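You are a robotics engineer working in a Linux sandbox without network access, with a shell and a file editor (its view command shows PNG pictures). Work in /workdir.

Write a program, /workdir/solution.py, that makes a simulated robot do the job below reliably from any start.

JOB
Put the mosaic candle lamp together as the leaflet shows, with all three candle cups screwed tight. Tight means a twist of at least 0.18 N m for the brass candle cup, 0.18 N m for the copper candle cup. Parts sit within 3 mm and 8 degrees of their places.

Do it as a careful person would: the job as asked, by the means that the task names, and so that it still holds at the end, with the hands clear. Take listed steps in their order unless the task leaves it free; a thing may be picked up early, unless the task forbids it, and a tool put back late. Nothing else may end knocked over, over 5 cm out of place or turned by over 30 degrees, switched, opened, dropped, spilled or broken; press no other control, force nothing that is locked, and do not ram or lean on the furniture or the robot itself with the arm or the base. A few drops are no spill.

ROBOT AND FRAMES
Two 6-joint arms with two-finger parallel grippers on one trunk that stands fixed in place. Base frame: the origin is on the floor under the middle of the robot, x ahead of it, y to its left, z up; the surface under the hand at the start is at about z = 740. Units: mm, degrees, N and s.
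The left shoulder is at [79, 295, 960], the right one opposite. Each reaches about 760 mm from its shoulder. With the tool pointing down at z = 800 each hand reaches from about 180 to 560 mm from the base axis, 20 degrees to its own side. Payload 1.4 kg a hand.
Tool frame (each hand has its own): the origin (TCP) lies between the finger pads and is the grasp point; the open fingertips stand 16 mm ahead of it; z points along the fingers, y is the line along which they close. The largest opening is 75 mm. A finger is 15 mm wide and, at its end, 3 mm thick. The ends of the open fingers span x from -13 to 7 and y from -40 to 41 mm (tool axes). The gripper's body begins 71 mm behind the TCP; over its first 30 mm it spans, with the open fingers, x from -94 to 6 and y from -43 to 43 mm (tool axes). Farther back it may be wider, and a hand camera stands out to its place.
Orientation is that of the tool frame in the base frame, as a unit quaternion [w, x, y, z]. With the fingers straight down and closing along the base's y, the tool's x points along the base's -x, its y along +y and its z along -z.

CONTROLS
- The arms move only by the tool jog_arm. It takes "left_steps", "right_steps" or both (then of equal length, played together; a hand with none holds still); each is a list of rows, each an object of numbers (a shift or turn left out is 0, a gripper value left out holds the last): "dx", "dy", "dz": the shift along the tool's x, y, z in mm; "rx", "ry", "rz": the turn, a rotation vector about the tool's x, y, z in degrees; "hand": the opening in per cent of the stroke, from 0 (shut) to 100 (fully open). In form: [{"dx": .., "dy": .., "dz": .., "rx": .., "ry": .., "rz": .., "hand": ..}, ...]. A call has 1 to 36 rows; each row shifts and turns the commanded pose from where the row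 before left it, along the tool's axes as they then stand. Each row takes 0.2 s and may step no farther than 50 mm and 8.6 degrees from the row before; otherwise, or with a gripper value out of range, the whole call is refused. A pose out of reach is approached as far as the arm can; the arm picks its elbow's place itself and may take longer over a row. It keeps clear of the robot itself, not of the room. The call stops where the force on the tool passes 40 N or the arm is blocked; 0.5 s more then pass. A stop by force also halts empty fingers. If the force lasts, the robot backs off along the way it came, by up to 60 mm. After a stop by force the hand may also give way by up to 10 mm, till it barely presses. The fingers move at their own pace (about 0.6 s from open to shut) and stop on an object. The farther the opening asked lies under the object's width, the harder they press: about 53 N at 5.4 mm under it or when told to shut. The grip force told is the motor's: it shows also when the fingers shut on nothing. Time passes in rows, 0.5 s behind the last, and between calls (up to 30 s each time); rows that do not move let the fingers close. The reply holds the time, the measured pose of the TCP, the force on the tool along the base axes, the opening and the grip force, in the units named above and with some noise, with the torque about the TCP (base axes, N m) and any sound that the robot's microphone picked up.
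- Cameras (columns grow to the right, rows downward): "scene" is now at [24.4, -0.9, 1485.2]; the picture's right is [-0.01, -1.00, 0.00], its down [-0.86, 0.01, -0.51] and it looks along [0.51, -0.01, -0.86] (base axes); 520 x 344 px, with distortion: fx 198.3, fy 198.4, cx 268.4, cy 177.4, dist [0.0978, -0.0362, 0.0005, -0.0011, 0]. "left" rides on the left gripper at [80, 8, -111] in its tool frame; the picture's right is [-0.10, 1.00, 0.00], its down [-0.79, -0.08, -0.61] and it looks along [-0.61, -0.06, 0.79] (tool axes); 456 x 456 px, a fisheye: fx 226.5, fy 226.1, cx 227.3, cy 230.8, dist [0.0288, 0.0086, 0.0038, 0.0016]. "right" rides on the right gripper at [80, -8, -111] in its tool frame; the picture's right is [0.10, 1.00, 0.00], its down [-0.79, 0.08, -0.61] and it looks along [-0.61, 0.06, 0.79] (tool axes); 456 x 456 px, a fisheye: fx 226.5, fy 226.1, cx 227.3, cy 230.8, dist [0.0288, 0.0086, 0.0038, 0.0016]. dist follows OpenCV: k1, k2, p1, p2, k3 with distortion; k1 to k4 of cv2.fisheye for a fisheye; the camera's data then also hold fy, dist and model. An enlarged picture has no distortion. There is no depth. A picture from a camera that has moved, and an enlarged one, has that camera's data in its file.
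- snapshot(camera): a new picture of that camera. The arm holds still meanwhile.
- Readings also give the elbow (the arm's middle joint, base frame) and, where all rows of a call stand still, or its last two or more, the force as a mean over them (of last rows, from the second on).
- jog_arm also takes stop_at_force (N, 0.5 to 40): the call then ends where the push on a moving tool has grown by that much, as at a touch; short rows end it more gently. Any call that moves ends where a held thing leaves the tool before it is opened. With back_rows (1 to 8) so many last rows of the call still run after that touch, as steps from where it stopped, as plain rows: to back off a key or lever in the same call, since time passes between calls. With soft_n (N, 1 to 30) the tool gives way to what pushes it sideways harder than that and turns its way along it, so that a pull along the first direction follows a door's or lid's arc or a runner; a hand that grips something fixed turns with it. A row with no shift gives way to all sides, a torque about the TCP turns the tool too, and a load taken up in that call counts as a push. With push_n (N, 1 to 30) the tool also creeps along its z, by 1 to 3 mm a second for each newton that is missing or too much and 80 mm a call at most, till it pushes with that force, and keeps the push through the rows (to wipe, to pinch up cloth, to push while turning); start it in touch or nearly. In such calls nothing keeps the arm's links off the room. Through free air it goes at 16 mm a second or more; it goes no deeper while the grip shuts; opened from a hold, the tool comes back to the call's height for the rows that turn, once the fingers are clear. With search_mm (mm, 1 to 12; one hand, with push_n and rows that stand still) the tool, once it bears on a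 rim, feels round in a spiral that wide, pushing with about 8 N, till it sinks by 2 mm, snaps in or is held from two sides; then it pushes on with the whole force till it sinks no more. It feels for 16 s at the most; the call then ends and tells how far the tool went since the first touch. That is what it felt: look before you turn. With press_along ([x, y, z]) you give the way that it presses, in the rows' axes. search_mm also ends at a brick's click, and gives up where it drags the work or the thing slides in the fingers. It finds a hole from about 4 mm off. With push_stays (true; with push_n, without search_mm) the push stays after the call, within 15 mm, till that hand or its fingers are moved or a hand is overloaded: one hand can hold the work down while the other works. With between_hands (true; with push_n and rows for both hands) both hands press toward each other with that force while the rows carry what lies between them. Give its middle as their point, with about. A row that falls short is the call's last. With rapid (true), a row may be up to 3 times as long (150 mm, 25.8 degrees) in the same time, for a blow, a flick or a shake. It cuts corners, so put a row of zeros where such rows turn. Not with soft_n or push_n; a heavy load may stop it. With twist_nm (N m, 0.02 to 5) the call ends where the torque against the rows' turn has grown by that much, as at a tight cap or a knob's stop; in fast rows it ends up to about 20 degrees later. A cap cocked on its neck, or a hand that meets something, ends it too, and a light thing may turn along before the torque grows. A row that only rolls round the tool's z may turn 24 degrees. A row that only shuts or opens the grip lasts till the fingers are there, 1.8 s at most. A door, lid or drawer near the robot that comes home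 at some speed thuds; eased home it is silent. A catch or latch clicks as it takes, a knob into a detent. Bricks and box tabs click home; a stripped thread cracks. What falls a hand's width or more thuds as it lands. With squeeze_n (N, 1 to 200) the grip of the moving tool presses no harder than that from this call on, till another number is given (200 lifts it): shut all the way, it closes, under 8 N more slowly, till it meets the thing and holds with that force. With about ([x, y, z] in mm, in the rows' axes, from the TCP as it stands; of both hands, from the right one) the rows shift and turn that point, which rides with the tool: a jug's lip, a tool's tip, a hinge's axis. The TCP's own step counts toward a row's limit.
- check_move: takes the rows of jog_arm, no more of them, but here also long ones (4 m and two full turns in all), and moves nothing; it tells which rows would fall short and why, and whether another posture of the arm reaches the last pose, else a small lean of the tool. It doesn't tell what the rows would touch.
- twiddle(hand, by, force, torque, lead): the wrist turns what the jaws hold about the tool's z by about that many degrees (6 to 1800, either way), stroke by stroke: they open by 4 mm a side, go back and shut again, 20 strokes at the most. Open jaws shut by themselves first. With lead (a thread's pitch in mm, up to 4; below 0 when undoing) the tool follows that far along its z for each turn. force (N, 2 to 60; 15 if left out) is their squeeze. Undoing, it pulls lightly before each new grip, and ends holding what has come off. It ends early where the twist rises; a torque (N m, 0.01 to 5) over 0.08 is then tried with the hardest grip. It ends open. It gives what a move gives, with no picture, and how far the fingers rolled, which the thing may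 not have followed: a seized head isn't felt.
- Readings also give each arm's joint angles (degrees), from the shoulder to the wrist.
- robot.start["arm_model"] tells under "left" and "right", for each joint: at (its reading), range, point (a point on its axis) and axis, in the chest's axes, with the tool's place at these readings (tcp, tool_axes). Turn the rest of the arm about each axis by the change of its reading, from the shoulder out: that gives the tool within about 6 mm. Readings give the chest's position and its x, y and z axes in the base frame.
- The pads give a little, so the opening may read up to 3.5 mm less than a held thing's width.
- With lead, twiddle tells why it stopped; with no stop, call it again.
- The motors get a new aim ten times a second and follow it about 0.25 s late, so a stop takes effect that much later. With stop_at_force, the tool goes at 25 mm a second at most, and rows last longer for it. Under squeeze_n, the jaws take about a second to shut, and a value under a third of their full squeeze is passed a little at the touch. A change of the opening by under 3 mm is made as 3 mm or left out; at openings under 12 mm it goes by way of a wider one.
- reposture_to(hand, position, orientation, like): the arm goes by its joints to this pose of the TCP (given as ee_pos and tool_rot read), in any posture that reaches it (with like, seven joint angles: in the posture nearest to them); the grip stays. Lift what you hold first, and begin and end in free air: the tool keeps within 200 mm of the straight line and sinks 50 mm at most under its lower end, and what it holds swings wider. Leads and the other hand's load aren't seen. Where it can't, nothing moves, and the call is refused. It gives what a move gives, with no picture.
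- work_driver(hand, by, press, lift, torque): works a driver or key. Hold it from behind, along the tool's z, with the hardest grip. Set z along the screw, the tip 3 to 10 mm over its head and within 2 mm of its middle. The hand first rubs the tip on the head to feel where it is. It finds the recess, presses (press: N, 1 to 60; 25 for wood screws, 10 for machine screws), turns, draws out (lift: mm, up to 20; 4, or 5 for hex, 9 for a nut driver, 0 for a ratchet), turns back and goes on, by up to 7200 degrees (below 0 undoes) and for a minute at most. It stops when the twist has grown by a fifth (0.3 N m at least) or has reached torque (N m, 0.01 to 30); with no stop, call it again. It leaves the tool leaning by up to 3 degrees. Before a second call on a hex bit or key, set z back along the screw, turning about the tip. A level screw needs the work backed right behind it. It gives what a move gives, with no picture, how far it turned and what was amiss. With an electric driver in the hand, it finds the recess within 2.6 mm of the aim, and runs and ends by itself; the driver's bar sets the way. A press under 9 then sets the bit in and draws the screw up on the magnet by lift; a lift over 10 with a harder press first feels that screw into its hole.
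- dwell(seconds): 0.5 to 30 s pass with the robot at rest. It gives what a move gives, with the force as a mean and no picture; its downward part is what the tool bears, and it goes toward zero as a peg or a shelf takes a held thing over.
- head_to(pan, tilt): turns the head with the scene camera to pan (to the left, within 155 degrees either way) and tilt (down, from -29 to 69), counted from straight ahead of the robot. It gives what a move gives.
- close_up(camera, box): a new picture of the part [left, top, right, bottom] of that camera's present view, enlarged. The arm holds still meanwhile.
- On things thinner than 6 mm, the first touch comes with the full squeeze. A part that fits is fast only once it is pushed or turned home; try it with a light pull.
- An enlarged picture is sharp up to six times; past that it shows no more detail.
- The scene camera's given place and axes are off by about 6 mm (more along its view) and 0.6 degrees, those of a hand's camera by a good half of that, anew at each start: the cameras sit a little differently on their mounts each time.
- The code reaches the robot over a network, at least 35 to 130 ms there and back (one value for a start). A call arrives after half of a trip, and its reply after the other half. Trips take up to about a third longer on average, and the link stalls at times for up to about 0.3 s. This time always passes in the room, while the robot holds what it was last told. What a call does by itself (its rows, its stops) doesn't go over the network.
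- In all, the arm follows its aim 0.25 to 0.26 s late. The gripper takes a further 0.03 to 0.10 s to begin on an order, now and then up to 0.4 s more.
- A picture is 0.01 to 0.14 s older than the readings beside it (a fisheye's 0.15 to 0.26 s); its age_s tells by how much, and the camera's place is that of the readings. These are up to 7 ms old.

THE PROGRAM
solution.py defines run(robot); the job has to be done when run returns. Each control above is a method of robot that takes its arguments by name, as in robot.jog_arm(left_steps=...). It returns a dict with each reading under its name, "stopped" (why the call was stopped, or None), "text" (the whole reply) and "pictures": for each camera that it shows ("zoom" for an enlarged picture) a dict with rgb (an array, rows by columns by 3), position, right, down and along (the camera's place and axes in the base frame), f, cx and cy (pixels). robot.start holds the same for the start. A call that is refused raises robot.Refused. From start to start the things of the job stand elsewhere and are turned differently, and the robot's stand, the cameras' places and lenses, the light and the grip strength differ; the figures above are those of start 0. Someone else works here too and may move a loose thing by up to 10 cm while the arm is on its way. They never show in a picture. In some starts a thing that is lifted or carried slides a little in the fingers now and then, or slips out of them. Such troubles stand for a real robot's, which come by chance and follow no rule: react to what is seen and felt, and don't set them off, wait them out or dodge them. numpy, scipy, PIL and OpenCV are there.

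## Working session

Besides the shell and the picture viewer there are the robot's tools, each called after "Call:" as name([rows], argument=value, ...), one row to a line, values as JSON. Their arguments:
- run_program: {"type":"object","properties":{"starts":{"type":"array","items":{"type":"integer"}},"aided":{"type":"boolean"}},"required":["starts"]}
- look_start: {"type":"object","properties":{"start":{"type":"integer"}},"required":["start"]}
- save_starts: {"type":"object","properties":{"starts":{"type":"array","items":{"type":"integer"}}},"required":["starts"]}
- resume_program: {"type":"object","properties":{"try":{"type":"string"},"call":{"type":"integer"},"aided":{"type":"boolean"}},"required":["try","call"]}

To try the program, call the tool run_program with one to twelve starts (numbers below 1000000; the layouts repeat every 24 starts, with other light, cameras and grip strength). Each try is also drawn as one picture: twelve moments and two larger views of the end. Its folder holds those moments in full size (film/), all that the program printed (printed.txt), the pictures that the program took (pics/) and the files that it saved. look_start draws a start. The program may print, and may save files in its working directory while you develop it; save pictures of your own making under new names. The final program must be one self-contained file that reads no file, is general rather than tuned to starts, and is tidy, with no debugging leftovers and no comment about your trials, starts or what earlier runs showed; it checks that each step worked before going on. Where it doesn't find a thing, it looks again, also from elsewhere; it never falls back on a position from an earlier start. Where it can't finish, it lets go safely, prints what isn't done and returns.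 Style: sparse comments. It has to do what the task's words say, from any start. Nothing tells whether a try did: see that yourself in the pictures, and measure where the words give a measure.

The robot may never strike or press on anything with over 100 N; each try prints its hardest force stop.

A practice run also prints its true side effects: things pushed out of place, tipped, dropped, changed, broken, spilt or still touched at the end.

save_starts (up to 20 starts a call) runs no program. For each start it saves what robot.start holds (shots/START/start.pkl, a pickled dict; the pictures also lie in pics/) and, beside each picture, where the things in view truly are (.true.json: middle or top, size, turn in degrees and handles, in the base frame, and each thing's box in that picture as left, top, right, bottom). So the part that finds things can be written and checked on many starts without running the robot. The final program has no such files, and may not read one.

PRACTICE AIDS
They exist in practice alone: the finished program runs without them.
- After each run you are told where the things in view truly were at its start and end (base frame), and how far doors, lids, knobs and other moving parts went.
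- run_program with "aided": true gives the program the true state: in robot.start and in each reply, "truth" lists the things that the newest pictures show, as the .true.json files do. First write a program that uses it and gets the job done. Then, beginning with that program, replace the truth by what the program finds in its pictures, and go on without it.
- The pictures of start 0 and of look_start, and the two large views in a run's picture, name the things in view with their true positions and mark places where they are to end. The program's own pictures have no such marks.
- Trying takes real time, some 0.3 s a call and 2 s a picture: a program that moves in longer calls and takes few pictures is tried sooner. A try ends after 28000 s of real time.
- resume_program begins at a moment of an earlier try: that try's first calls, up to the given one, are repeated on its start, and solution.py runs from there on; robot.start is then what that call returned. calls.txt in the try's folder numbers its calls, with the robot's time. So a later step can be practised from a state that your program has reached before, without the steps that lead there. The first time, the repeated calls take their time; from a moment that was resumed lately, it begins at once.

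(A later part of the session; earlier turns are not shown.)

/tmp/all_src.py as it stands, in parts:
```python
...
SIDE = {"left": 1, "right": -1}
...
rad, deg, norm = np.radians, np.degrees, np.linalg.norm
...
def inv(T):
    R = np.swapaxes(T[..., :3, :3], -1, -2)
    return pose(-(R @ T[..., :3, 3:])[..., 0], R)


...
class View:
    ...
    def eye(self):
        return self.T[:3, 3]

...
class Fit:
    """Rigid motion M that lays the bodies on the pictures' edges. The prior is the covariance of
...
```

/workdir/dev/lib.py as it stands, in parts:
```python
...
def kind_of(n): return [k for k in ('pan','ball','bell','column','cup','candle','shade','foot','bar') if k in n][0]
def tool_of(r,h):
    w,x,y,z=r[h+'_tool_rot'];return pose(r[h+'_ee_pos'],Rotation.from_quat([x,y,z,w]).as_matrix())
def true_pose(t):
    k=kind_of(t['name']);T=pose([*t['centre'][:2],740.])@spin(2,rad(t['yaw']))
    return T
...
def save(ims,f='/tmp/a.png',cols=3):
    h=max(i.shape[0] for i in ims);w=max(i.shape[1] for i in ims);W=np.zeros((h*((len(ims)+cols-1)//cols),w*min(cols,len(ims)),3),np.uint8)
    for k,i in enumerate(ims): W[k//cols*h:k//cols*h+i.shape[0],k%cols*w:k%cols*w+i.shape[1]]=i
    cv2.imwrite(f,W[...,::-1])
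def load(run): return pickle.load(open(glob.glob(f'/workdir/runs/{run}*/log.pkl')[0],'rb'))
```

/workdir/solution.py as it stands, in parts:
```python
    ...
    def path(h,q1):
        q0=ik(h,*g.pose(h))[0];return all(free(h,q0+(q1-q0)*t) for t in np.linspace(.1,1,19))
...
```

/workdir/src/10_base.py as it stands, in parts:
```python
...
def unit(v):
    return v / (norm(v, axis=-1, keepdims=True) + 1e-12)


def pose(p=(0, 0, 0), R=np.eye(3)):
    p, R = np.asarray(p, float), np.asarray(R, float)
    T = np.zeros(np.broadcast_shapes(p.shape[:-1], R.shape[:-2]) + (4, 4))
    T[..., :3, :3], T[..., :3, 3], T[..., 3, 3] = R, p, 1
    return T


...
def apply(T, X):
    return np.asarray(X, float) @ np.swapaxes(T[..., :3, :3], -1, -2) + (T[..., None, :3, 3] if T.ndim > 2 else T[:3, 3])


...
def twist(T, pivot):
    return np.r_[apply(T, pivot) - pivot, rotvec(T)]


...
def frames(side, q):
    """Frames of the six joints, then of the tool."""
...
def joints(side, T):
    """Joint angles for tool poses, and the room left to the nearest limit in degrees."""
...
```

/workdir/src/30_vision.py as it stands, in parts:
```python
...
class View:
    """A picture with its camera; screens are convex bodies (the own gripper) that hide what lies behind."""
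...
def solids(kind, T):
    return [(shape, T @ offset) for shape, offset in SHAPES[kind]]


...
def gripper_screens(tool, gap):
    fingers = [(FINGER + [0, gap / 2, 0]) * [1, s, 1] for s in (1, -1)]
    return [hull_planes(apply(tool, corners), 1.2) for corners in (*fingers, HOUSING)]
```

View /workdir/start0/pics/000_scene.png

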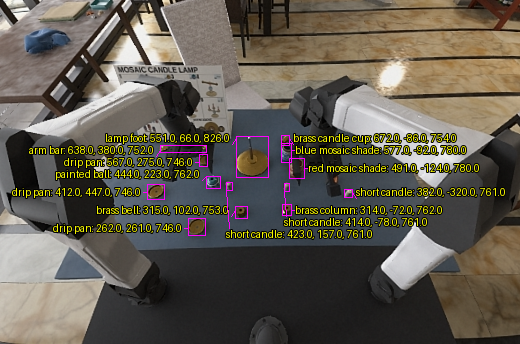

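```bash
cd /workdir; cat solution.py; ls runs/009_start4 runs/005_start3/pics | head -150; python3 -c "
import json
for t in json.load(open('shots/3/pics/000_scene.true.json'))['things']: print(t)
"
```

```text
import sys; sys.path.insert(0,'/workdir/dev')
from rig import *
def run(robot):
    g=Rig(robot);rng=np.random.default_rng(int(robot.start['left_ee_pos'][0]*10))
    T=robot.start['truth'];F=np.array([t['centre'] for t in T if t['name']=='lamp foot'][0],float)
    def free(h,q):
        p,R,J,_=fk(h,q,True);G=np.vstack([p+GP@R.T,p+np.array([[0,0,-35],[-50,0,-45],[40,0,-125]])@R.T,J[3:5]])
        return G[:,2].min()>850 and not ((np.linalg.norm(G[:,:2]-F[:2],axis=1)<85)&(G[:,2]<945)).any() and G[:,0].max()<610 and not ((G[:,0]<170)&(G[:,2]<1000)).any() and G[:,0].min()>100 and (G[:,1]*SIDE[h]).min()>-150
    def path(h,q1):
        q0=ik(h,*g.pose(h))[0];return all(free(h,q0+(q1-q0)*t) for t in np.linspace(.1,1,19))
    def park(h): g.joint(h,[230,480*SIDE[h],1050],tool_R(45*SIDE[h],20))
    try:
        for h in SIDE: g.line(h,np.r_[g.pose(h)[0][:2],1005])
        park('left');park('right');g.call('head_to',pan=0,tilt=58);g.snap('scene')
        w=g.snap('scene');f=w['f']
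        for b in ([-.72,-.42,0.03,.08],[-.03,-.42,.72,.08],[-.8,-.05,0.02,.5],[-.02,-.05,.8,.5]):
            g.zoom('scene',np.array(b)*f+[w['cx'],w['cy']]*2)
        for h in SIDE:
            n=0;tries=0
            while n<26 and tries<20000:
                tries+=1
                p=np.array([rng.uniform(220,600),SIDE[h]*rng.uniform(-80,450),rng.uniform(870,1020)]);R=tool_R(rng.uniform(-180,180),rng.uniform(-40,55))
                if not ok(h,p,R,5) or not path(h,ik(h,p,R)[0]): continue
                c,C=cam_in_tool(h);c=p+R@c;C=R@C;vis=[]
                for t in T:
                    v=C.T@(np.array(t['centre'])-c);d=np.linalg.norm(v)
                    if v[2]>.65*d and (v[1]<-.1*d or (v[1]<.1*d and abs(v[0])<.15*d)): vis.append((d,t))
                if len(vis)<5: continue
                g.joint(h,p,R);g.call('dwell',seconds=.5);g.snap(h);n+=1
                vis.sort(key=lambda a:a[0])
                for d,t in vis[:2]: g.zoom_at(h,t['centre'],max(38,226*(max(t['size'])*.6+20)/d))
            q=ik(h,np.array([230,480*SIDE[h],1050.]),tool_R(45*SIDE[h],20))[0]
            for k in range(3):
                if not path(h,q) and ok(h,g.pose(h)[0]+[0,0,40],g.pose(h)[1]): g.line(h,g.pose(h)[0]+[0,0,40])
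            park(h)
    finally: g.save()
runs/005_start3/pics:
000_left.json
000_left.png
000_right.json
000_right.png
000_scene.json
000_scene.png
009_zoom.json
009_zoom.png
010_scene.json
010_scene.png
011_zoom.json
011_zoom.png
016_zoom.json
016_zoom.png
022_zoom.json
022_zoom.png
028_zoom.json
028_zoom.png
034_zoom.json
034_zoom.png
035_zoom.json
035_zoom.png
036_zoom.json
036_zoom.png
043_zoom.json
043_zoom.png
044_zoom.json
044_zoom.png
045_zoom.json
045_zoom.png
051_zoom.json
051_zoom.png
057_zoom.json
057_zoom.png
063_zoom.json
063_zoom.png
069_zoom.json
069_zoom.png
079_zoom.json
079_zoom.png
085_zoom.json
085_zoom.png
091_zoom.json
091_zoom.png
097_zoom.json
097_zoom.png
104_zoom.json
104_zoom.png
110_zoom.json
110_zoom.png
116_zoom.json
116_zoom.png
122_zoom.json
122_zoom.png
128_zoom.json
128_zoom.png
134_zoom.json
134_zoom.png

runs/009_start4:
calls.txt
film
film.png
log.pkl
pics
printed.txt
solution.py
{'name': 'lamp foot', 'centre': [365.0, 64.0, 826.0], 'size': [144.0, 144.0, 173.0], 'yaw': -66.0, 'tilt': 0, 'foot_top_z': [740.0, 912.0], 'box': [230, 170, 274, 219]}
{'name': 'brass bell', 'centre': [394.0, -120.0, 753.0], 'size': [42.0, 42.0, 26.0], 'yaw': 3.0, 'tilt': 0, 'foot_top_z': [740.0, 766.0], 'box': [301, 184, 315, 197]}
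{'name': 'painted ball', 'centre': [577.0, 135.0, 762.0], 'size': [50.0, 50.0, 44.0], 'yaw': -16.0, 'tilt': 0, 'foot_top_z': [740.0, 784.0], 'box': [228, 136, 243, 149]}
{'name': 'arm bar', 'centre': [420.0, 420.0, 752.0], 'size': [222.0, 32.0, 25.0], 'yaw': 169.0, 'tilt': 0, 'foot_top_z': [740.0, 765.0], 'box': [127, 153, 164, 213]}
{'name': 'brass column', 'centre': [503.0, -72.0, 762.0], 'size': [28.0, 28.0, 45.0], 'yaw': -124.0, 'tilt': 0, 'foot_top_z': [740.0, 785.0], 'box': [288, 153, 298, 167]}
{'name': 'drip pan', 'centre': [550.0, 303.0, 746.0], 'size': [60.0, 60.0, 13.0], 'yaw': -149.0, 'tilt': 0, 'foot_top_z': [740.0, 753.0], 'box': [180, 143, 198, 157]}
{'name': 'short candle', 'centre': [649.0, -326.0, 761.0], 'size': [18.0, 18.0, 43.0], 'yaw': -90.0, 'tilt': 0, 'foot_top_z': [740.0, 783.0]}
{'name': 'blue mosaic shade', 'centre': [686.0, -25.0, 780.0], 'size': [60.0, 57.0, 80.0], 'yaw': 2.0, 'tilt': 0, 'foot_top_z': [740.0, 820.0], 'box': [272, 105, 288, 129]}
{'name': 'drip pan', 'centre': [447.0, 292.0, 746.0], 'size': [60.0, 60.0, 13.0], 'yaw': 169.0, 'tilt': 0, 'foot_top_z': [740.0, 753.0], 'box': [177, 167, 196, 183]}
{'name': 'short candle', 'centre': [445.0, -370.0, 761.0], 'size': [18.0, 18.0, 43.0], 'yaw': -3.0, 'tilt': 0, 'foot_top_z': [740.0, 783.0], 'box': [382, 171, 389, 177]}
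{'name': 'blue mosaic shade', 'centre': [511.0, -233.0, 780.0], 'size': [60.0, 57.0, 80.0], 'yaw': -2.0, 'tilt': 0, 'foot_top_z': [740.0, 820.0], 'box': [333, 147, 350, 169]}
{'name': 'drip pan', 'centre': [643.0, 308.0, 746.0], 'size': [60.0, 60.0, 13.0], 'yaw': 176.0, 'tilt': 0, 'foot_top_z': [740.0, 753.0], 'box': [183, 123, 200, 137]}
{'name': 'short candle', 'centre': [495.0, 27.0, 761.0], 'size': [18.0, 18.0, 43.0], 'yaw': -115.0, 'tilt': 0, 'foot_top_z': [740.0, 783.0], 'box': [262, 157, 268, 167]}
{'name': 'red mosaic shade', 'centre': [273.0, -326.0, 780.0], 'size': [60.0, 57.0, 80.0], 'yaw': -57.0, 'tilt': 0, 'foot_top_z': [740.0, 820.0], 'box': [369, 211, 398, 237]}
{'name': 'brass candle cup', 'centre': [634.0, 45.0, 754.0], 'size': [28.0, 28.0, 34.0], 'yaw': 88.0, 'tilt': 88, 'foot_top_z': [739.0, 768.0], 'box': [256, 129, 266, 136]}
{'name': 'brass candle cup', 'centre': [474.0, -143.0, 754.0], 'size': [28.0, 28.0, 34.0], 'yaw': -166.0, 'tilt': 88, 'foot_top_z': [739.0, 768.0], 'box': [308, 163, 319, 175]}
```

```bash
cd /workdir; cat > /tmp/m.py <<'E'
import sys; sys.path.insert(0,'/workdir/dev')
from lib import *
L=load('005')
ims=[]
for i in (8,15,20,30,31,37,44,49,54,67,77,87,92,97,107):
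    p=L[i][2].get('pictures',{})
    if p: ims.append(cv2.resize(list(p.values())[0]['rgb'],(360,360)))
save(ims,'/tmp/a.png',5)
E
python3 /tmp/m.py; ls pics runs/002_start1/pics runs/003_start1/pics runs/004_start1/pics
```

```text
pics:

runs/002_start1/pics:
000_left.json
000_left.png
000_right.json
000_right.png
000_scene.json
000_scene.png

runs/003_start1/pics:
000_left.json
000_left.png
000_right.json
000_right.png
000_scene.json
000_scene.png
001_zoom.json
001_zoom.png
002_zoom.json
002_zoom.png
003_zoom.json
003_zoom.png
004_zoom.json
004_zoom.png
005_zoom.json
005_zoom.png
006_zoom.json
006_zoom.png
007_zoom.json
007_zoom.png
008_zoom.json
008_zoom.png
009_left.json
009_left.png

runs/004_start1/pics:
000_left.json
000_left.png
000_right.json
000_right.png
000_scene.json
000_scene.png
009_left.json
009_left.png
010_zoom.json
010_zoom.png
011_zoom.json
011_zoom.png
```

View /tmp/a.png

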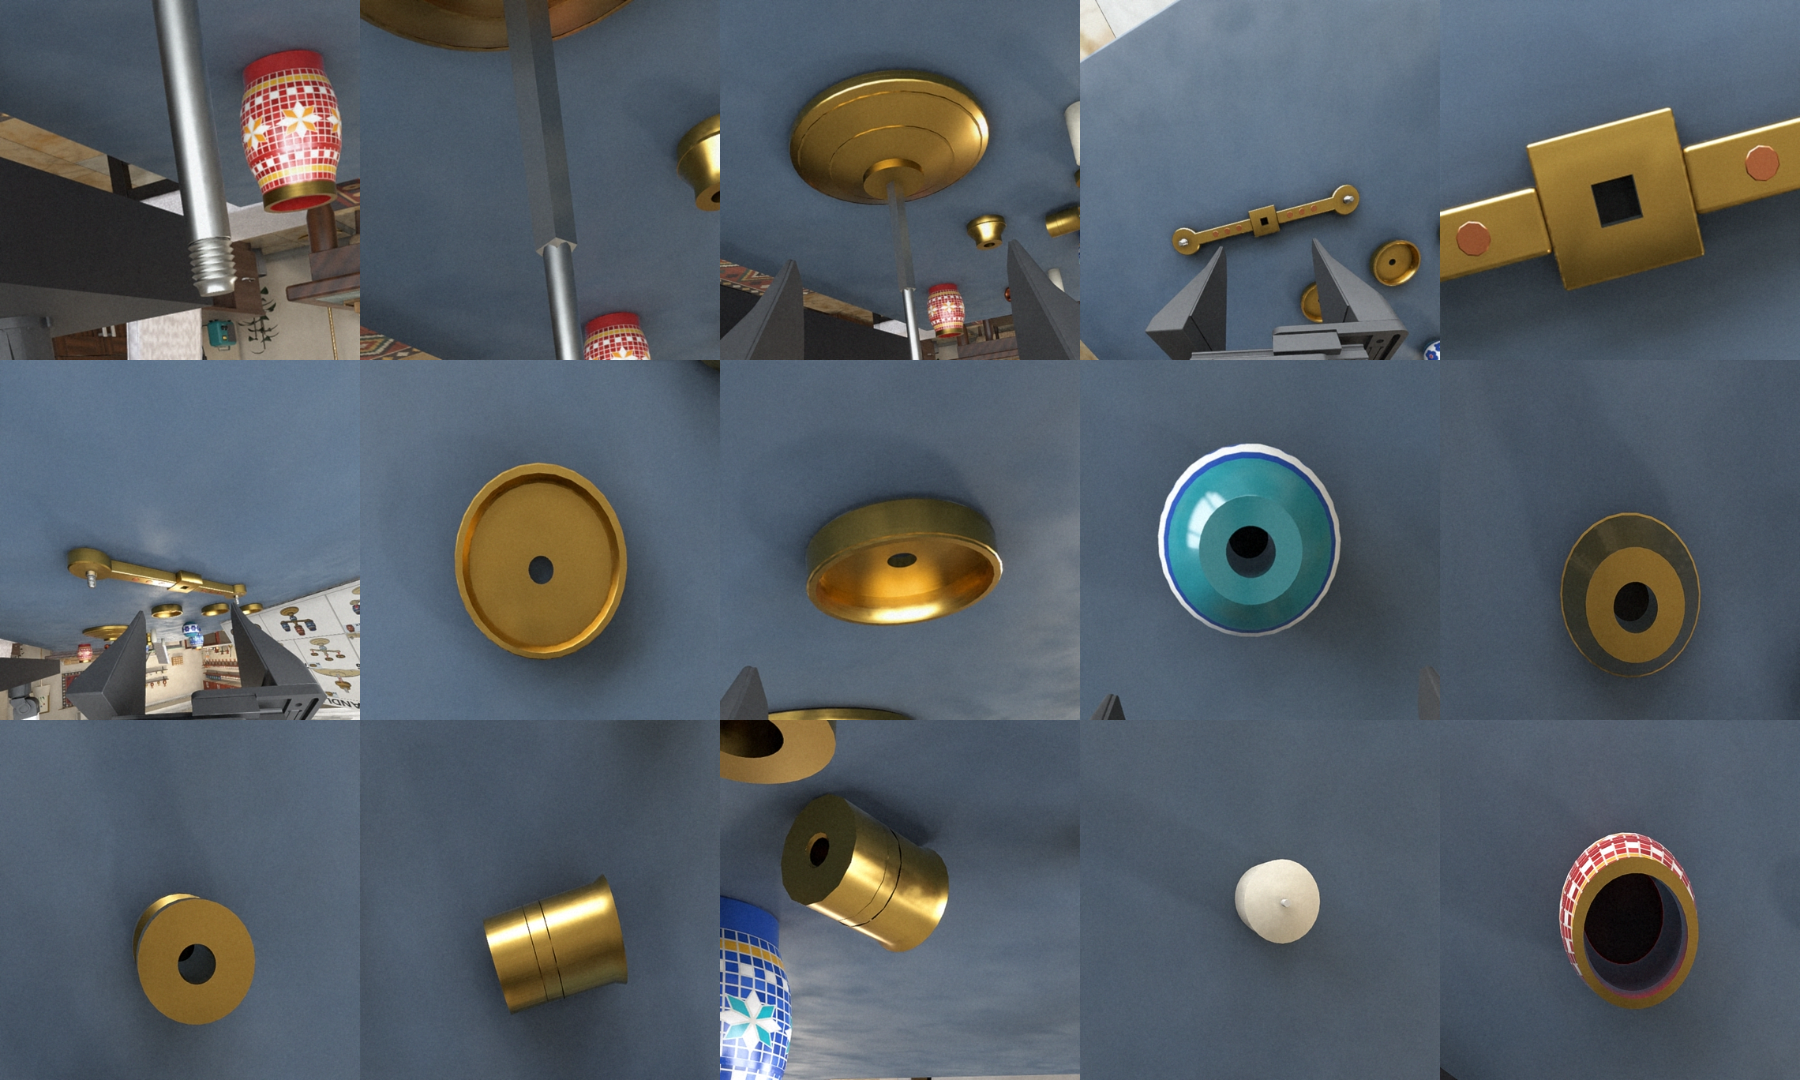

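```bash
cd /workdir; cat > /tmp/m.py <<'E'
import sys; sys.path.insert(0,'/workdir/dev')
from lib import *
L=load('009_start4')
print({k:v for k,v in L[3][2].items() if k not in('truth','pictures')})
for n,k,r in L:
    if n=='snapshot' and k['camera']=='left':
        print({a:b for a,b in r['pictures']['left'].items() if a!='rgb'});break
for h in SIDE:
    C=tool_of(L[0][2],h);out=[]
    for n,k,r in L:
        if n=='jog_arm' and h+'_steps' in k:
            for w in k[h+'_steps']:
                C=C@pose([w.get(a,0) for a in('dx','dy','dz')],Rotation.from_rotvec(rad([w.get(a,0) for a in('rx','ry','rz')])).as_matrix())
        if n=='dwell':
            R=tool_of(r,h);q=joints(SIDE[h],R)[0]
            o=np.r_[(R-C)[:3,3],deg(q-joints(SIDE[h],C)[0]),r[h+'_wrist_force']]
            if not out or norm(o[:3]-out[-1][:3])>.5: out.append(o)
    print(h);print(np.array(out)[::2])
E
python3 /tmp/m.py
```

```text
{'stopped': None, 'text': "time: 3.5\nleft_ee_pos: [226.6, 480.1, 1051.1]\nleft_tool_rot: [0.149, -0.369, 0.915, 0.069]\nleft_wrist_force: [0.4, 0.2, 1.3]\nleft_ft_torque: [-0.03, 0.03, -0.01]\nleft_finger_gap: 75.0\nleft_grip_force: 0.0\nleft_joint angles: [-46.7, -11.4, 0.0, 98.1, 74.3, 90.0, -2.8]\nleft_elbow: [38.1, 276.0, 1219.2]\nright_ee_pos: [288.9, -168.3, 1005.0]\nright_tool_rot: [0.003, -0.004, 1.0, 0.006]\nright_wrist_force: [-2.4, 0.3, -1.0]\nright_ft_torque: [0.0, -0.03, -0.01]\nright_finger_gap: 75.0\nright_grip_force: 0.0\nright_joint angles: [25.6, 6.4, 0.0, 92.0, 81.0, 89.5, 25.1]\nright_elbow: [104.9, -278.9, 1222.0]\nleft joints allow a turn about the tool's z of: [120.0, -130.0]\nchest position: [-0.1, -0.1, 960.2]\nchest axes: [[1.0, 0.0, 0.0], [0.0, 1.0, 0.0], [0.0, 0.0, 1.0]]\nhead pan, tilt: [10.3, 60.6]", 'time': 3.5, 'left_ee_pos': [226.6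, 480.1, 1051.1], 'left_tool_rot': [0.149, -0.369, 0.915, 0.069], 'left_wrist_force': [0.4, 0.2, 1.3], 'left_ft_torque': [-0.03, 0.03, -0.01], 'left_finger_gap': 75.0, 'left_grip_force': 0.0, 'left_joint angles': [-46.7, -11.4, 0.0, 98.1, 74.3, 90.0, -2.8], 'left_elbow': [38.1, 276.0, 1219.2], 'right_ee_pos': [288.9, -168.3, 1005.0], 'right_tool_rot': [0.003, -0.004, 1.0, 0.006], 'right_wrist_force': [-2.4, 0.3, -1.0], 'right_ft_torque': [0.0, -0.03, -0.01], 'right_finger_gap': 75.0, 'right_grip_force': 0.0, 'right_joint angles': [25.6, 6.4, 0.0, 92.0, 81.0, 89.5, 25.1], 'right_elbow': [104.9, -278.9, 1222.0], "left joints allow a turn about the tool's z of": [120.0, -130.0], 'chest position': [-0.1, -0.1, 960.2], 'chest axes': [[1.0, 0.0, 0.0], [0.0, 1.0, 0.0], [0.0, 0.0, 1.0]], 'head pan, tilt': [10.3, 60.6]}
{'position': array([258.1, 160.7, 959.8]), 'right': array([-0.24,  0.97,  0.08]), 'down': array([ 0.03, -0.07,  1.  ]), 'along': array([ 0.97,  0.25, -0.01]), 'f': 226.5, 'cx': 227.3, 'cy': 230.8, 'fy': 226.1, 'dist': array([0.03, 0.01, 0.  , 0.  ]), 'model': 'fisheye', 'age_s': 0.181}
left
[[-0.47 -0.73 -0.76 -0.21  0.22 -0.46  0.72 -0.86 -0.31  0.5  -1.    0.9 ]
 [-0.54 -1.24  0.02 -0.04 -0.44  0.16 -0.41 -0.71  0.3  -0.1  -0.1   0.3 ]
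 [-0.6   3.96  1.78 -0.24 -0.39  0.21  0.31  0.35 -0.66 -0.4   0.8   1.1 ]
 [-0.82  2.64  0.09 -0.22  0.06 -0.35  0.99  0.47  0.26  0.4   0.4  -0.1 ]
 [ 1.34  0.06 -0.48  0.38 -0.09  0.22 -0.63  0.7   0.7   1.5   0.4   1.2 ]
 [ 2.99 -0.14  0.65  0.07  0.33 -0.42 -0.23  0.39  0.44  2.5  -0.1   0.9 ]
 [ 0.98  1.51 -0.5   0.09 -0.01  0.18 -0.66  0.72  0.71 -1.5  -1.5  -0.7 ]
 [-1.96  0.05 -3.04  0.23  0.16  0.25  0.15  0.66 -0.49  1.1   0.4   0.9 ]
 [-1.51  2.   -0.07 -0.01 -0.43  0.35  0.31  0.46 -0.4   0.1   0.4   1.4 ]
 [-1.82  0.23  2.47  0.01 -1.14  1.38 -0.89 -0.53 -0.44 -1.7   2.7  -0.9 ]
 [-0.9  -2.36 -1.14  0.42 -0.38  0.55 -0.64 -0.35 -0.1  -0.7   0.2  -1.  ]
 [-2.85  1.71  0.33 -0.03 -0.5   0.34  0.35 -0.68  0.41  0.2   1.1  -0.2 ]
 [-1.55 -0.23  1.08 -0.19 -0.23  0.02  0.39 -0.76 -0.76 -0.1  -0.3   0.5 ]
 [ 2.24  0.99 -0.38  0.23  0.18 -0.   -0.47 -0.01 -0.21  0.7   0.3   0.3 ]
 [ 1.54  0.09 -0.08  0.29  0.07 -0.   -0.24  0.08 -0.06 -0.2  -0.5   0.5 ]]
right
[[-1.19  0.82 -0.69  0.2   0.25 -0.14  0.52  0.52  0.49  0.8  -1.    0.6 ]
 [-2.52  1.8   0.94  0.39 -0.56  0.43 -0.42 -0.43 -0.28 -0.3  -0.4  -0.4 ]
 [-2.83 -0.92 -1.73  0.04  0.16  0.08  0.43 -0.64 -0.52  1.5   0.    0.1 ]
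 [-0.78 -0.95 -1.47  0.18 -0.05  0.01 -0.27  0.63 -0.58 -1.1   0.5   0.  ]
 [-1.56 -2.15 -2.01  0.12 -0.07  0.22  0.41  0.61  0.64  2.    1.6   0.7 ]
 [-4.4  -1.78  0.09  0.16 -0.36  0.09  0.99 -0.4  -0.45 -2.2  -1.   -0.4 ]
 [ 2.29  0.92  0.03  0.29  0.36 -0.38 -0.28  0.76  0.83  2.3   0.9   0.8 ]
 [-2.73 -0.07 -0.18 -0.24 -0.08  0.03  0.65 -0.87 -0.56 -2.6  -2.2  -1.2 ]
 [ 1.92 -0.49  0.01 -0.14  0.19 -0.19 -0.13  0.31  0.28 -0.7  -0.5  -1.5 ]
 [-2.64  0.44  0.32  0.02 -0.08 -0.07  0.55 -0.52 -0.53 -2.3  -1.9  -0.6 ]
 [-2.54 -1.21  0.1  -0.26 -0.29  0.21  0.33 -0.6  -0.69  1.5   0.5   1.  ]
 [ 2.52  0.37 -0.35  0.19  0.11 -0.13 -0.68  0.63  0.98  1.2   0.9   0.9 ]
 [-3.69  0.79  0.88  0.09 -0.76  0.84  0.02  0.63  0.83 -1.6   1.2   0.4 ]
 [-1.72 -2.12  1.33 -0.07 -0.3   0.03  0.43  0.46 -0.51  0.1  -0.1  -0.2 ]]
```

```bash
cd /workdir; cat dev/shapefit.py | head -70; cat dev/errfit.py; cat dev/camfit.py | head -60
```

```text
from shapes0 import *
import sys,glob,shapes0
obs={}
for f in glob.glob('cam_*.pkl'):
    P,th=pickle.load(open(f,'rb'))
    for o in P:
        if o['good']<.5: continue
        for z in o['zooms']:
            v=View(z)
            if v.f<450: continue
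            for t in th:
                k=kind(t['name'])
                if k not in SH or k=='cup': continue
                p=np.r_[t['centre'][:2],740.];u=v.project(o['R']@(p+[0,0,15])+o['t'])
                if (u>90).all() and (u<366).all(): obs.setdefault(k,[]).append([v,p,o['R'].copy(),o['t'].copy(),o])
res={};ims=[]
for k,L in obs.items():
    if len(sys.argv)>1 and k not in sys.argv[1:]: continue
    P0=np.array(PROF[k][0],float);P=P0.copy();n=len(P)
    L=L[:30]
    for rnd,Lp in enumerate((10,8,6,5,4,3,3,3)):
        sh=Lathe(P,*PROF[k][1:]);H=np.zeros((2*n,2*n));g=np.zeros(2*n);goods=[]
        for ob in L:
            v,p,R,t,o=ob;B=[(sh,p,np.eye(3))]
            if rnd==0: R,t,I=align(v,B,p,[1,1,1,.005,.005,.005],3,R=R,t=t,Ls=())[:2]+(None,) if False else (R,t,None)
            X,u,m=contour(v,B,R,t,1.5 if k!='foot' else 3);kk=inview(v,u);I=sh.I[kk];X,u,m=X[kk],u[kk],m[kk]
            e,w=v.probe(u,m,Lp,Lp*.6);c=R@p+t
            J=np.stack([((v.project(X+.01*a)-u)*m).sum(1)/.01 for a in np.eye(3)],1);Jp=np.c_[J,np.cross(X-c,J)]
            rad=(X-c)-np.outer((X-c)@R[:,2],R[:,2]);rad/=np.linalg.norm(rad,axis=1)[:,None]+1e-9
            Js=np.zeros((len(X),2*n));i=I.astype(int);fr=I-i;a=np.arange(len(X))
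            for j,ww in ((i,1-fr),((i+1)%n,fr)): Js[a,2*j]+=ww*(J*rad).sum(1);Js[a,2*j+1]+=ww*(J@R[:,2])
            x0=np.r_[c-(o['R']@p+o['t']),rv(R@o['R'].T)];Pm=np.diag(1/np.array([1.,1,1,.005,.005,.005])**2)
            x=np.zeros(6)
            for it in range(4):
                W=w/(1+((e-Jp@x)/(Lp/2))**2)**2*.2
                A=Jp.T@(Jp*W[:,None])+Pm;b=Jp.T@(W*e)-Pm@x0;x=np.linalg.solve(A,b)
            Bm=Jp.T@(Js*W[:,None]);H+=Js.T@(Js*W[:,None])-Bm.T@np.linalg.solve(A,Bm);g+=Js.T@(W*e)-Bm.T@x
            dR=ex(x[3:]);ob[2],ob[3]=dR@R,dR@(t-c)+c+x[:3];goods.append((w*(abs(e)<1.2)).mean())
        pr=np.full((n,2),1.);pr[P0==0]=1e6;pr=pr.ravel()
        if rnd>0: P=P+np.linalg.solve(H+np.diag(pr),g-pr*(P-P0).ravel()).reshape(n,2)
    print(k,len(L),'good %.2f'%np.median(goods),' '.join('(%.2f,%.2f)'%tuple(x) for x in P));res[k]=P
    for ob in sorted(L,key=lambda ob:-ob[0].f/np.linalg.norm(ob[0].c-ob[1])*(1.3-abs(unit(ob[0].c-ob[1])[2])))[:1 if len(sys.argv)==1 else 3]:
        v,p,R,t,o=ob;im=draw(v,[(Lathe(P,*PROF[k][1:]),p,np.eye(3))],R,t,2);u=v.project(R@(p+np.array([0,0,min(30,sh.z1/2)]))+t)*2;x,y=np.clip(u-320,0,912-640).astype(int);ims.append(im[y:y+640,x:x+640])
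save(ims[:9])
from shapes0 import *
import sys
def grav(h,q):
    p,R,J,A=fk(h,q,True)
    pts=[(1,(J[1]+J[2])/2,1.2),(2,(J[2]+J[3])/2,1.0),(3,(J[3]+J[4])/2,.5),(4,J[4],.4),(5,p+R@[-40,0,-100],.7)]
    return np.array([sum(m*9.8*np.cross((x-J[j])/1000,[0,0,-1])@A[j] for k,x,m in pts if k>=j) for j in range(6)])
def cols(h,q,terms):
    p,R,J,A=fk(h,q,True);tw=np.c_[np.cross(A,p-J),A].T;C=[];S=[];N=[]
    def add(n,c,s): C.append(c);S.append(s);N.append(n)
    if 'off' in terms:
        for j in range(6): add(f'off{j}',tw[:,j]*np.pi/180,3)
    if 'cam' in terms:
        for j in range(3): add(f'camt{j}',np.r_[R[:,j],0,0,0],4)
        for j in range(3): add(f'camr{j}',np.r_[np.cross(R[:,j],-R@[80,0,-111]),R[:,j]]*np.pi/180,3)
    if 'base' in terms:
        for j in range(3): add(f'bt{j}',np.eye(6)[j],8)
        for j in range(2): e=np.eye(3)[j];add(f'br{j}',np.r_[np.cross(e,p-J[0]),e]*np.pi/180,2)
    if 'grav' in terms:
        g=grav(h,q)
        for j in range(1,6): add(f'g{j}',tw[:,j]*g[j]*np.pi/180,[0,.3,.3,1,1,1][j])
    if 'gain' in terms:
        for j in range(6): add(f'k{j}',tw[:,j]*(q[j]-np.radians([0,10,95,55,90,0])[j])*np.pi/180,2)
    if 'len' in terms:
        for j in (1,2): add(f'l{j}',np.r_[unit(J[j+1]-J[j]),0,0,0],3)
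    if 'lash' in terms:
        for j in range(6): add(f'b{j}',tw[:,j]*terms['lash'][j]*np.pi/180,.5)
    return np.array(C).T,np.array(S),N
if __name__=='__main__':
  for f in ('009_start4','009_start17'):
    P,th=pickle.load(open(f'cam_{f}.pkl','rb'))
    for h in SIDE:
        O=[o for o in P if o['h']==h]
        for a,b in zip(O,O[1:]): b['dir']=np.sign(b['q']-a['q'])
        O=[o for o in O[1:] if o['good']>.5]
        for terms in (['off','cam'],['off','cam','base'],['off','cam','base','grav'],['off','cam','base','gain'],['off','cam','base','lash'],['off','cam','base','grav','lash']):
            A=[];y=[]
            for o in O:
                T={t:o['dir'] for t in terms};C,S,N=cols(h,o['q'],T)
                A.append(C);y.append(np.r_[o['pt']-o['r'][h+'_ee_pos'],rv(o['R'].T)])
            A=np.array(A);y=np.array(y);W=np.tile([1,1,1,200,200,200.],(len(O),1))
            for it in range(5):
                AW=(A*W[...,None]).reshape(-1,len(S));x=np.linalg.solve(AW.T@AW+np.diag(1/S**2),AW.T@(y*W).ravel());r=y-A@x
                W=np.array([1,1,1,200,200,200.])/np.sqrt(1+((r*[1,1,1,200,200,200])**2).mean(1,keepdims=True)/4)
            print(f,h,len(O),'+'.join(terms),'res',np.median(abs(r[:,:3]),0)*1.5,np.degrees(np.median(abs(r[:,3:]),0)*1.5))
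        print('   ',' '.join(f'{n}={v:.2f}' for n,v in zip(N,x)))
from shapes0 import *
import sys
out={}
for f in sys.argv[1:]:
    P,th=poses(f'/workdir/runs/{f}/log.pkl');B=bodies(th)
    for o in P:
        v=View(o['pic']);b=[x for x in B if free_view(v,x)]
        o['good']=0
        if len(b)<4: continue
        p=np.array(o['r'][o['h']+'_ee_pos']);best=None
        for w in ([0,.05,0],[0,0,0],[.04,.05,0],[-.04,.05,0]):
            R0=ex(rz(-SIDE[o['h']]*o['q'][0])@w)
            R,t,I=align(v,b,p,[15,15,15,.1,.1,.1],25,step=4,R=R0,t=p-R0@p,Ls=(8,6,6,4,3,3,2,2))
            if best is None or I['good']>best[2]['good']: best=R,t,I
            if I['good']>.6: break
        R,t,I=best
        o.update(R=R,t=t,good=I['good'],cov=I['cov'])
        # true tool pose
        Rt=R.T@quat(o['r'][o['h']+'_tool_rot']);pt=R.T@(p-t);o.update(pt=pt,Rt=Rt)
        print(o['h'][0],np.degrees(o['q']).round(),len(b),'%.2f'%I['good'],pt-p,np.degrees(rv(R.T)))
    pickle.dump((P,th),open(f'/workdir/dev/cam_{f}.pkl','wb'))
```

```bash
cd /workdir/dev; cat > camfit2.py <<'E'
from lib import *
out={}
for f in ('009_start4','009_start17'):
    P,th=pickle.load(open(f'cam_{f}.pkl','rb'));res=[]
    B=[b for t in th if kind_of(t['name']) not in('cup',) for b in solids(kind_of(t['name']),true_pose(t))]
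    for o in P:
        if o['good']<.3: res.append(None);continue
        h=o['h'];tool=tool_of(o['r'],h);sc=gripper_screens(tool,75)
        vs=[View(p,screens=sc) for p in [o['pic'],*o['zooms']]]
        M0=pose(o['t'],o['R']);piv=apply(inv(M0),tool[:3,3])
        F=Fit(vs,B,piv,[100,100,100,1,1,1],start=M0)
        F=Fit(vs,B,piv,[100,100,100,1,1,1],start=F.M)
        true=inv(F.M)@tool;sd=np.sqrt(np.diag(F.cov))
        res.append(dict(h=h,tool=tool,true=true,cov=F.cov,match=F.match,M=F.M,q=joints(SIDE[h],tool)[0]))
        print(h[0],'%.2f'%F.match,F.count,twist(F.M@inv(M0),tool[:3,3])*[1,1,1,57,57,57],sd*[1,1,1,57,57,57])
    pickle.dump(res,open(f'cam2_{f}.pkl','wb'))
E
time python3 camfit2.py | awk 'NR%4==0'
```

```text
l 0.71 990 [  6.9  -10.87   5.35   2.13   1.62  -0.12] [0.86 0.54 0.43 0.12 0.17 0.04]
l 0.73 1168 [ 4.41 -3.78  6.75  0.96  1.09  0.11] [0.59 0.47 0.36 0.1  0.09 0.06]
l 0.71 1155 [ 0.48 -0.26  2.1   0.33  0.21  0.07] [0.32 0.21 0.14 0.07 0.07 0.07]
l 0.71 1159 [ 0.6  -7.81 -0.71  1.76 -0.17  0.34] [0.4  0.54 0.28 0.11 0.09 0.04]
l 0.75 1158 [-0.44 -0.26  3.    0.23 -0.15 -0.02] [0.36 0.3  0.15 0.07 0.1  0.05]
r 0.52 1252 [ 3.01 -1.13  1.06  0.28  0.29  0.26] [0.4  0.24 0.4  0.06 0.04 0.06]
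r 0.71 1753 [ 2.83  5.48  5.07 -1.4   0.65  0.22] [0.28 0.26 0.26 0.05 0.04 0.04]
r 0.78 1229 [-0.55  1.73 -2.8  -0.43 -0.34 -0.19] [0.3  0.25 0.21 0.06 0.08 0.05]
r 0.75 1333 [ 2.5   4.89  1.59 -1.26  0.27  0.21] [0.23 0.43 0.49 0.09 0.05 0.02]
l 0.74 1581 [-0.98  2.09 -1.35 -0.36 -0.35 -0.16] [0.27 0.19 0.27 0.06 0.09 0.04]
l 0.55 1301 [ 0.82  0.83  2.38 -0.15  0.48  0.48] [0.33 0.3  0.32 0.1  0.09 0.05]
l 0.65 1398 [ 7.64 -2.1   9.16  0.95  1.81 -0.78] [0.31 0.22 0.29 0.05 0.06 0.04]
l 0.40 1459 [ 7.99  1.96 -0.76 -0.33  1.72 -0.35] [0.47 0.26 0.49 0.08 0.1  0.05]
l 0.76 1752 [-0.14 -1.17  2.39  0.33 -0.07 -0.09] [0.39 0.29 0.38 0.06 0.09 0.03]
l 0.50 1268 [-5.01 -6.16 13.46  2.84 -0.01  0.96] [0.52 0.3  0.44 0.1  0.11 0.07]
r 0.86 760 [ 2.06  1.36  3.41 -0.39  0.75 -0.18] [0.36 0.39 0.18 0.09 0.11 0.07]
r 0.44 862 [-2.88  3.82 10.41 -0.99  2.31 -0.88] [0.86 0.55 1.06 0.1  0.24 0.15]
r 0.89 269 [11.39  7.08 10.71 -1.44  3.11 -0.58] [2.75 1.88 2.48 0.41 0.75 0.2 ]
r 0.36 1260 [-3.12 -3.13  2.25 -0.08 -0.48 -0.8 ] [0.26 0.23 0.21 0.06 0.09 0.07]
real	0m18.053s
user	0m17.783s
sys	0m0.311s
```

```bash
cd /workdir/dev; cat > errfit2.py <<'E'
from lib import *
def geo(h,q):
    s=SIDE[h];F=frames(s,q);J=np.array([f[:3,3] for f in F[:6]])
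    A=np.array([-s*F[0][:3,2],F[1][:3,1],F[2][:3,1],F[3][:3,1],s*F[4][:3,2],-s*F[5][:3,0]])
    return F[6][:3,3],F[6][:3,:3],J,A
def grav(h,q):
    p,R,J,A=geo(h,q)
    pts=[(1,(J[1]+J[2])/2,1.2),(2,(J[2]+J[3])/2,1.0),(3,(J[3]+J[4])/2,.5),(4,J[4],.4),(5,p+R@[-40,0,-100],.7)]
    return np.array([sum(m*9.8*np.cross((x-J[j])/1000,[0,0,-1])@A[j] for k,x,m in pts if k>=j) for j in range(6)])
def cols(h,q,terms):
    p,R,J,A=geo(h,q);tw=np.c_[np.cross(A,p-J),A].T;C=[];S=[];N=[]
    def add(n,c,s): C.append(c);S.append(s);N.append(n)
    if 'off' in terms:
        for j in range(6): add(f'off{j}',tw[:,j]*np.pi/180,3)
    if 'cam' in terms:
        for j in range(3): add(f'camt{j}',np.r_[R[:,j],0,0,0],4)
        for j in range(3): add(f'camr{j}',np.r_[np.cross(R[:,j],-R@[80,0,-111]),R[:,j]]*np.pi/180,1)
    if 'base' in terms:
        for j in range(3): add(f'bt{j}',np.eye(6)[j],8)
        for j in range(2): e=np.eye(3)[j];add(f'br{j}',np.r_[np.cross(e,p-J[0]),e]*np.pi/180,2)
    if 'grav' in terms:
        g=grav(h,q)
        for j in range(1,6): add(f'g{j}',tw[:,j]*g[j]*np.pi/180,[0,.3,.3,1,1,1][j])
    if 'gsign' in terms:
        g=grav(h,q)
        for j in range(3,6): add(f'gs{j}',tw[:,j]*np.tanh(g[j]/.1)*np.pi/180,1)
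    if 'gain' in terms:
        for j in range(6): add(f'k{j}',tw[:,j]*(q[j]-np.radians([0,10,95,55,90,0])[j])*np.pi/180,2)
    if 'len' in terms:
        for j in (1,2): add(f'l{j}',np.r_[unit(J[j+1]-J[j]),0,0,0],3)
    if 'lash' in terms:
        for j in range(6): add(f'b{j}',tw[:,j]*terms['lash'][j]*np.pi/180,.5)
    return np.array(C).T,np.array(S),N
def regress(O,h,terms):
    A=[];y=[];W0=[]
    for o in O:
        C,S,N=cols(h,o['q'],{t:o['dir'] for t in terms});A.append(C);y.append(twist(o['true']@inv(o['tool']),o['tool'][:3,3]))
        W0.append(np.linalg.cholesky(np.linalg.inv(o['cov']*4+np.diag(np.square([.3,.3,.3,.001,.001,.001])))).T)
    A=np.array(A);y=np.array(y);W0=np.array(W0);w=np.ones(len(O))
    for it in range(12):
        AW=(W0@A*w[:,None,None]).reshape(-1,len(S));x=np.linalg.solve(AW.T@AW+np.diag(1/S**2),AW.T@((W0@y[...,None])[...,0]*w[:,None]).ravel());r=y-A@x
        e=((W0@r[...,None])[...,0]**2).mean(1);w=1/np.sqrt(1+e/2)
    return x,N,r,e
if __name__=='__main__':
  for f in ('009_start4','009_start17'):
    P=pickle.load(open(f'cam2_{f}.pkl','rb'));P0,_=pickle.load(open(f'cam_{f}.pkl','rb'))
    for a,b,c in zip(P0,P0[1:],P[1:]):
        if c: c['dir']=np.sign(b['q']-a['q'])
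    for h in SIDE:
        O=[o for o in P[1:] if o and o['h']==h and o['match']>.6]
        for terms in (['off','cam'],['off','cam','base'],['off','cam','base','grav'],['off','cam','base','gain'],['off','cam','base','lash'],['off','cam','base','grav','gsign'],['off','cam','base','grav','lash']):
            x,N,r,e=regress(O,h,terms)
            print(f,h,len(O),'+'.join(terms),'res',np.median(abs(r[:,:3]),0)*1.5,deg(np.median(abs(r[:,3:]),0)*1.5),'chi %.1f'%np.median(e))
        print('   ',' '.join(f'{n}={v:.2f}' for n,v in zip(N,x)))
E
sed -i 's/^        true=inv/        for _ in range(2): F=Fit(vs,B,piv,[100,100,100,1,1,1],start=F.M)\n        true=inv/' camfit2.py; python3 camfit2.py >/dev/null; python3 errfit2.py
```

```text
009_start4 left 19 off+cam res [3.95 2.08 1.71] [0.45 0.6  0.2 ] chi 6.1
009_start4 left 19 off+cam+base res [0.83 0.83 1.17] [0.24 0.28 0.16] chi 2.3
009_start4 left 19 off+cam+base+grav res [0.44 0.63 1.02] [0.11 0.26 0.16] chi 1.5
009_start4 left 19 off+cam+base+gain res [0.4  0.72 0.91] [0.13 0.27 0.15] chi 1.8
009_start4 left 19 off+cam+base+lash res [1.02 0.65 1.19] [0.29 0.22 0.13] chi 1.8
009_start4 left 19 off+cam+base+grav+gsign res [0.45 0.4  1.03] [0.16 0.25 0.13] chi 1.4
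009_start4 left 19 off+cam+base+grav+lash res [0.69 0.38 0.92] [0.12 0.21 0.14] chi 1.4
    off0=-0.05 off1=0.18 off2=-0.06 off3=-1.45 off4=-0.82 off5=0.88 camt0=1.22 camt1=-0.04 camt2=3.45 camr0=-0.07 camr1=-0.13 camr2=-0.09 bt0=-5.09 bt1=1.41 bt2=-0.87 br0=0.07 br1=-1.08 g1=0.04 g2=0.05 g3=0.44 g4=1.61 g5=-0.00 b0=-0.02 b1=-0.03 b2=-0.01 b3=-0.06 b4=-0.09 b5=-0.03
009_start4 right 14 off+cam res [0.98 1.27 1.46] [0.38 0.19 0.13] chi 4.8
009_start4 right 14 off+cam+base res [0.82 0.88 0.66] [0.25 0.12 0.09] chi 1.3
009_start4 right 14 off+cam+base+grav res [0.86 0.95 0.89] [0.21 0.1  0.09] chi 1.2
009_start4 right 14 off+cam+base+gain res [0.55 1.05 0.75] [0.18 0.18 0.11] chi 1.7
009_start4 right 14 off+cam+base+lash res [0.94 0.7  0.63] [0.22 0.13 0.08] chi 1.7
009_start4 right 14 off+cam+base+grav+gsign res [0.5  1.16 0.81] [0.24 0.07 0.12] chi 1.1
009_start4 right 14 off+cam+base+grav+lash res [0.68 0.82 0.93] [0.21 0.08 0.1 ] chi 1.2
    off0=-0.10 off1=0.70 off2=-0.91 off3=1.51 off4=-0.02 off5=2.56 camt0=1.05 camt1=1.85 camt2=-2.84 camr0=-0.26 camr1=0.31 camr2=0.03 bt0=3.72 bt1=-1.42 bt2=-3.99 br0=0.00 br1=-1.18 g1=0.04 g2=0.08 g3=0.35 g4=0.97 g5=-0.00 b0=-0.09 b1=-0.04 b2=0.01 b3=-0.05 b4=-0.06 b5=-0.08
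009_start17 left 18 off+cam res [4.   3.3  2.44] [0.5  0.6  0.28] chi 13.8
009_start17 left 18 off+cam+base res [1.19 1.39 0.56] [0.23 0.23 0.15] chi 1.8
009_start17 left 18 off+cam+base+grav res [0.95 1.15 0.56] [0.22 0.18 0.16] chi 1.6
009_start17 left 18 off+cam+base+gain res [0.98 1.32 0.57] [0.25 0.19 0.15] chi 1.5
009_start17 left 18 off+cam+base+lash res [1.1  1.51 0.53] [0.22 0.21 0.14] chi 1.4
009_start17 left 18 off+cam+base+grav+gsign res [1.08 1.18 0.51] [0.17 0.17 0.19] chi 1.5
009_start17 left 18 off+cam+base+grav+lash res [0.97 1.37 0.66] [0.19 0.21 0.12] chi 1.2
    off0=0.39 off1=1.10 off2=-0.56 off3=-3.23 off4=1.69 off5=2.13 camt0=1.43 camt1=-0.59 camt2=-1.49 camr0=-0.25 camr1=-0.23 camr2=-0.16 bt0=-14.08 bt1=-0.97 bt2=1.89 br0=-0.14 br1=-1.02 g1=0.02 g2=0.05 g3=0.17 g4=0.69 g5=0.01 b0=-0.06 b1=-0.06 b2=0.01 b3=0.01 b4=-0.07 b5=-0.03
009_start17 right 11 off+cam res [8.6  4.63 5.06] [0.78 1.08 0.33] chi 48.8
009_start17 right 11 off+cam+base res [0.85 1.11 0.72] [0.08 0.2  0.29] chi 1.0
009_start17 right 11 off+cam+base+grav res [0.71 0.61 0.48] [0.07 0.13 0.29] chi 0.8
009_start17 right 11 off+cam+base+gain res [0.64 0.63 0.61] [0.07 0.11 0.13] chi 0.7
009_start17 right 11 off+cam+base+lash res [0.85 1.03 0.96] [0.11 0.19 0.09] chi 0.7
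009_start17 right 11 off+cam+base+grav+gsign res [0.64 0.66 0.41] [0.07 0.13 0.29] chi 0.7
009_start17 right 11 off+cam+base+grav+lash res [0.49 0.47 0.57] [0.12 0.13 0.09] chi 0.4
    off0=0.47 off1=-0.99 off2=1.99 off3=3.12 off4=1.57 off5=-0.16 camt0=3.45 camt1=-0.15 camt2=-4.62 camr0=-0.13 camr1=-0.17 camr2=0.00 bt0=19.54 bt1=0.14 bt2=-3.84 br0=-0.02 br1=-0.85 g1=0.09 g2=-0.05 g3=0.35 g4=0.85 g5=-0.00 b0=-0.08 b1=-0.08 b2=0.02 b3=0.03 b4=-0.01 b5=-0.06
```

```bash
cd /workdir; cat > /tmp/m.py <<'E'
import sys; sys.path.insert(0,'/workdir/dev')
from lib import *
L=load('005')
ims=[]
for i in (8,15,38,39,32,25):
    p=L[i][2].get('pictures',{});p=list(p.values())[0];print(i,p['f'],p['position'])
    ims.append(cv2.resize(p['rgb'],None,fx=1.4,fy=1.4,interpolation=cv2.INTER_CUBIC))
save(ims,'/tmp/a.png',3)
E
python3 /tmp/m.py
```

```text
8 1113.4 [431.8 215.1 928.7]
15 774.0 [430.5 230.  929.5]
38 1242.5 [337.1 582.4 823.5]
39 888.1 [337.2 582.4 823.5]
32 1067.3 [434.8 425.5 949.8]
25 970.6 [ 376.9   61.5 1081. ]
```

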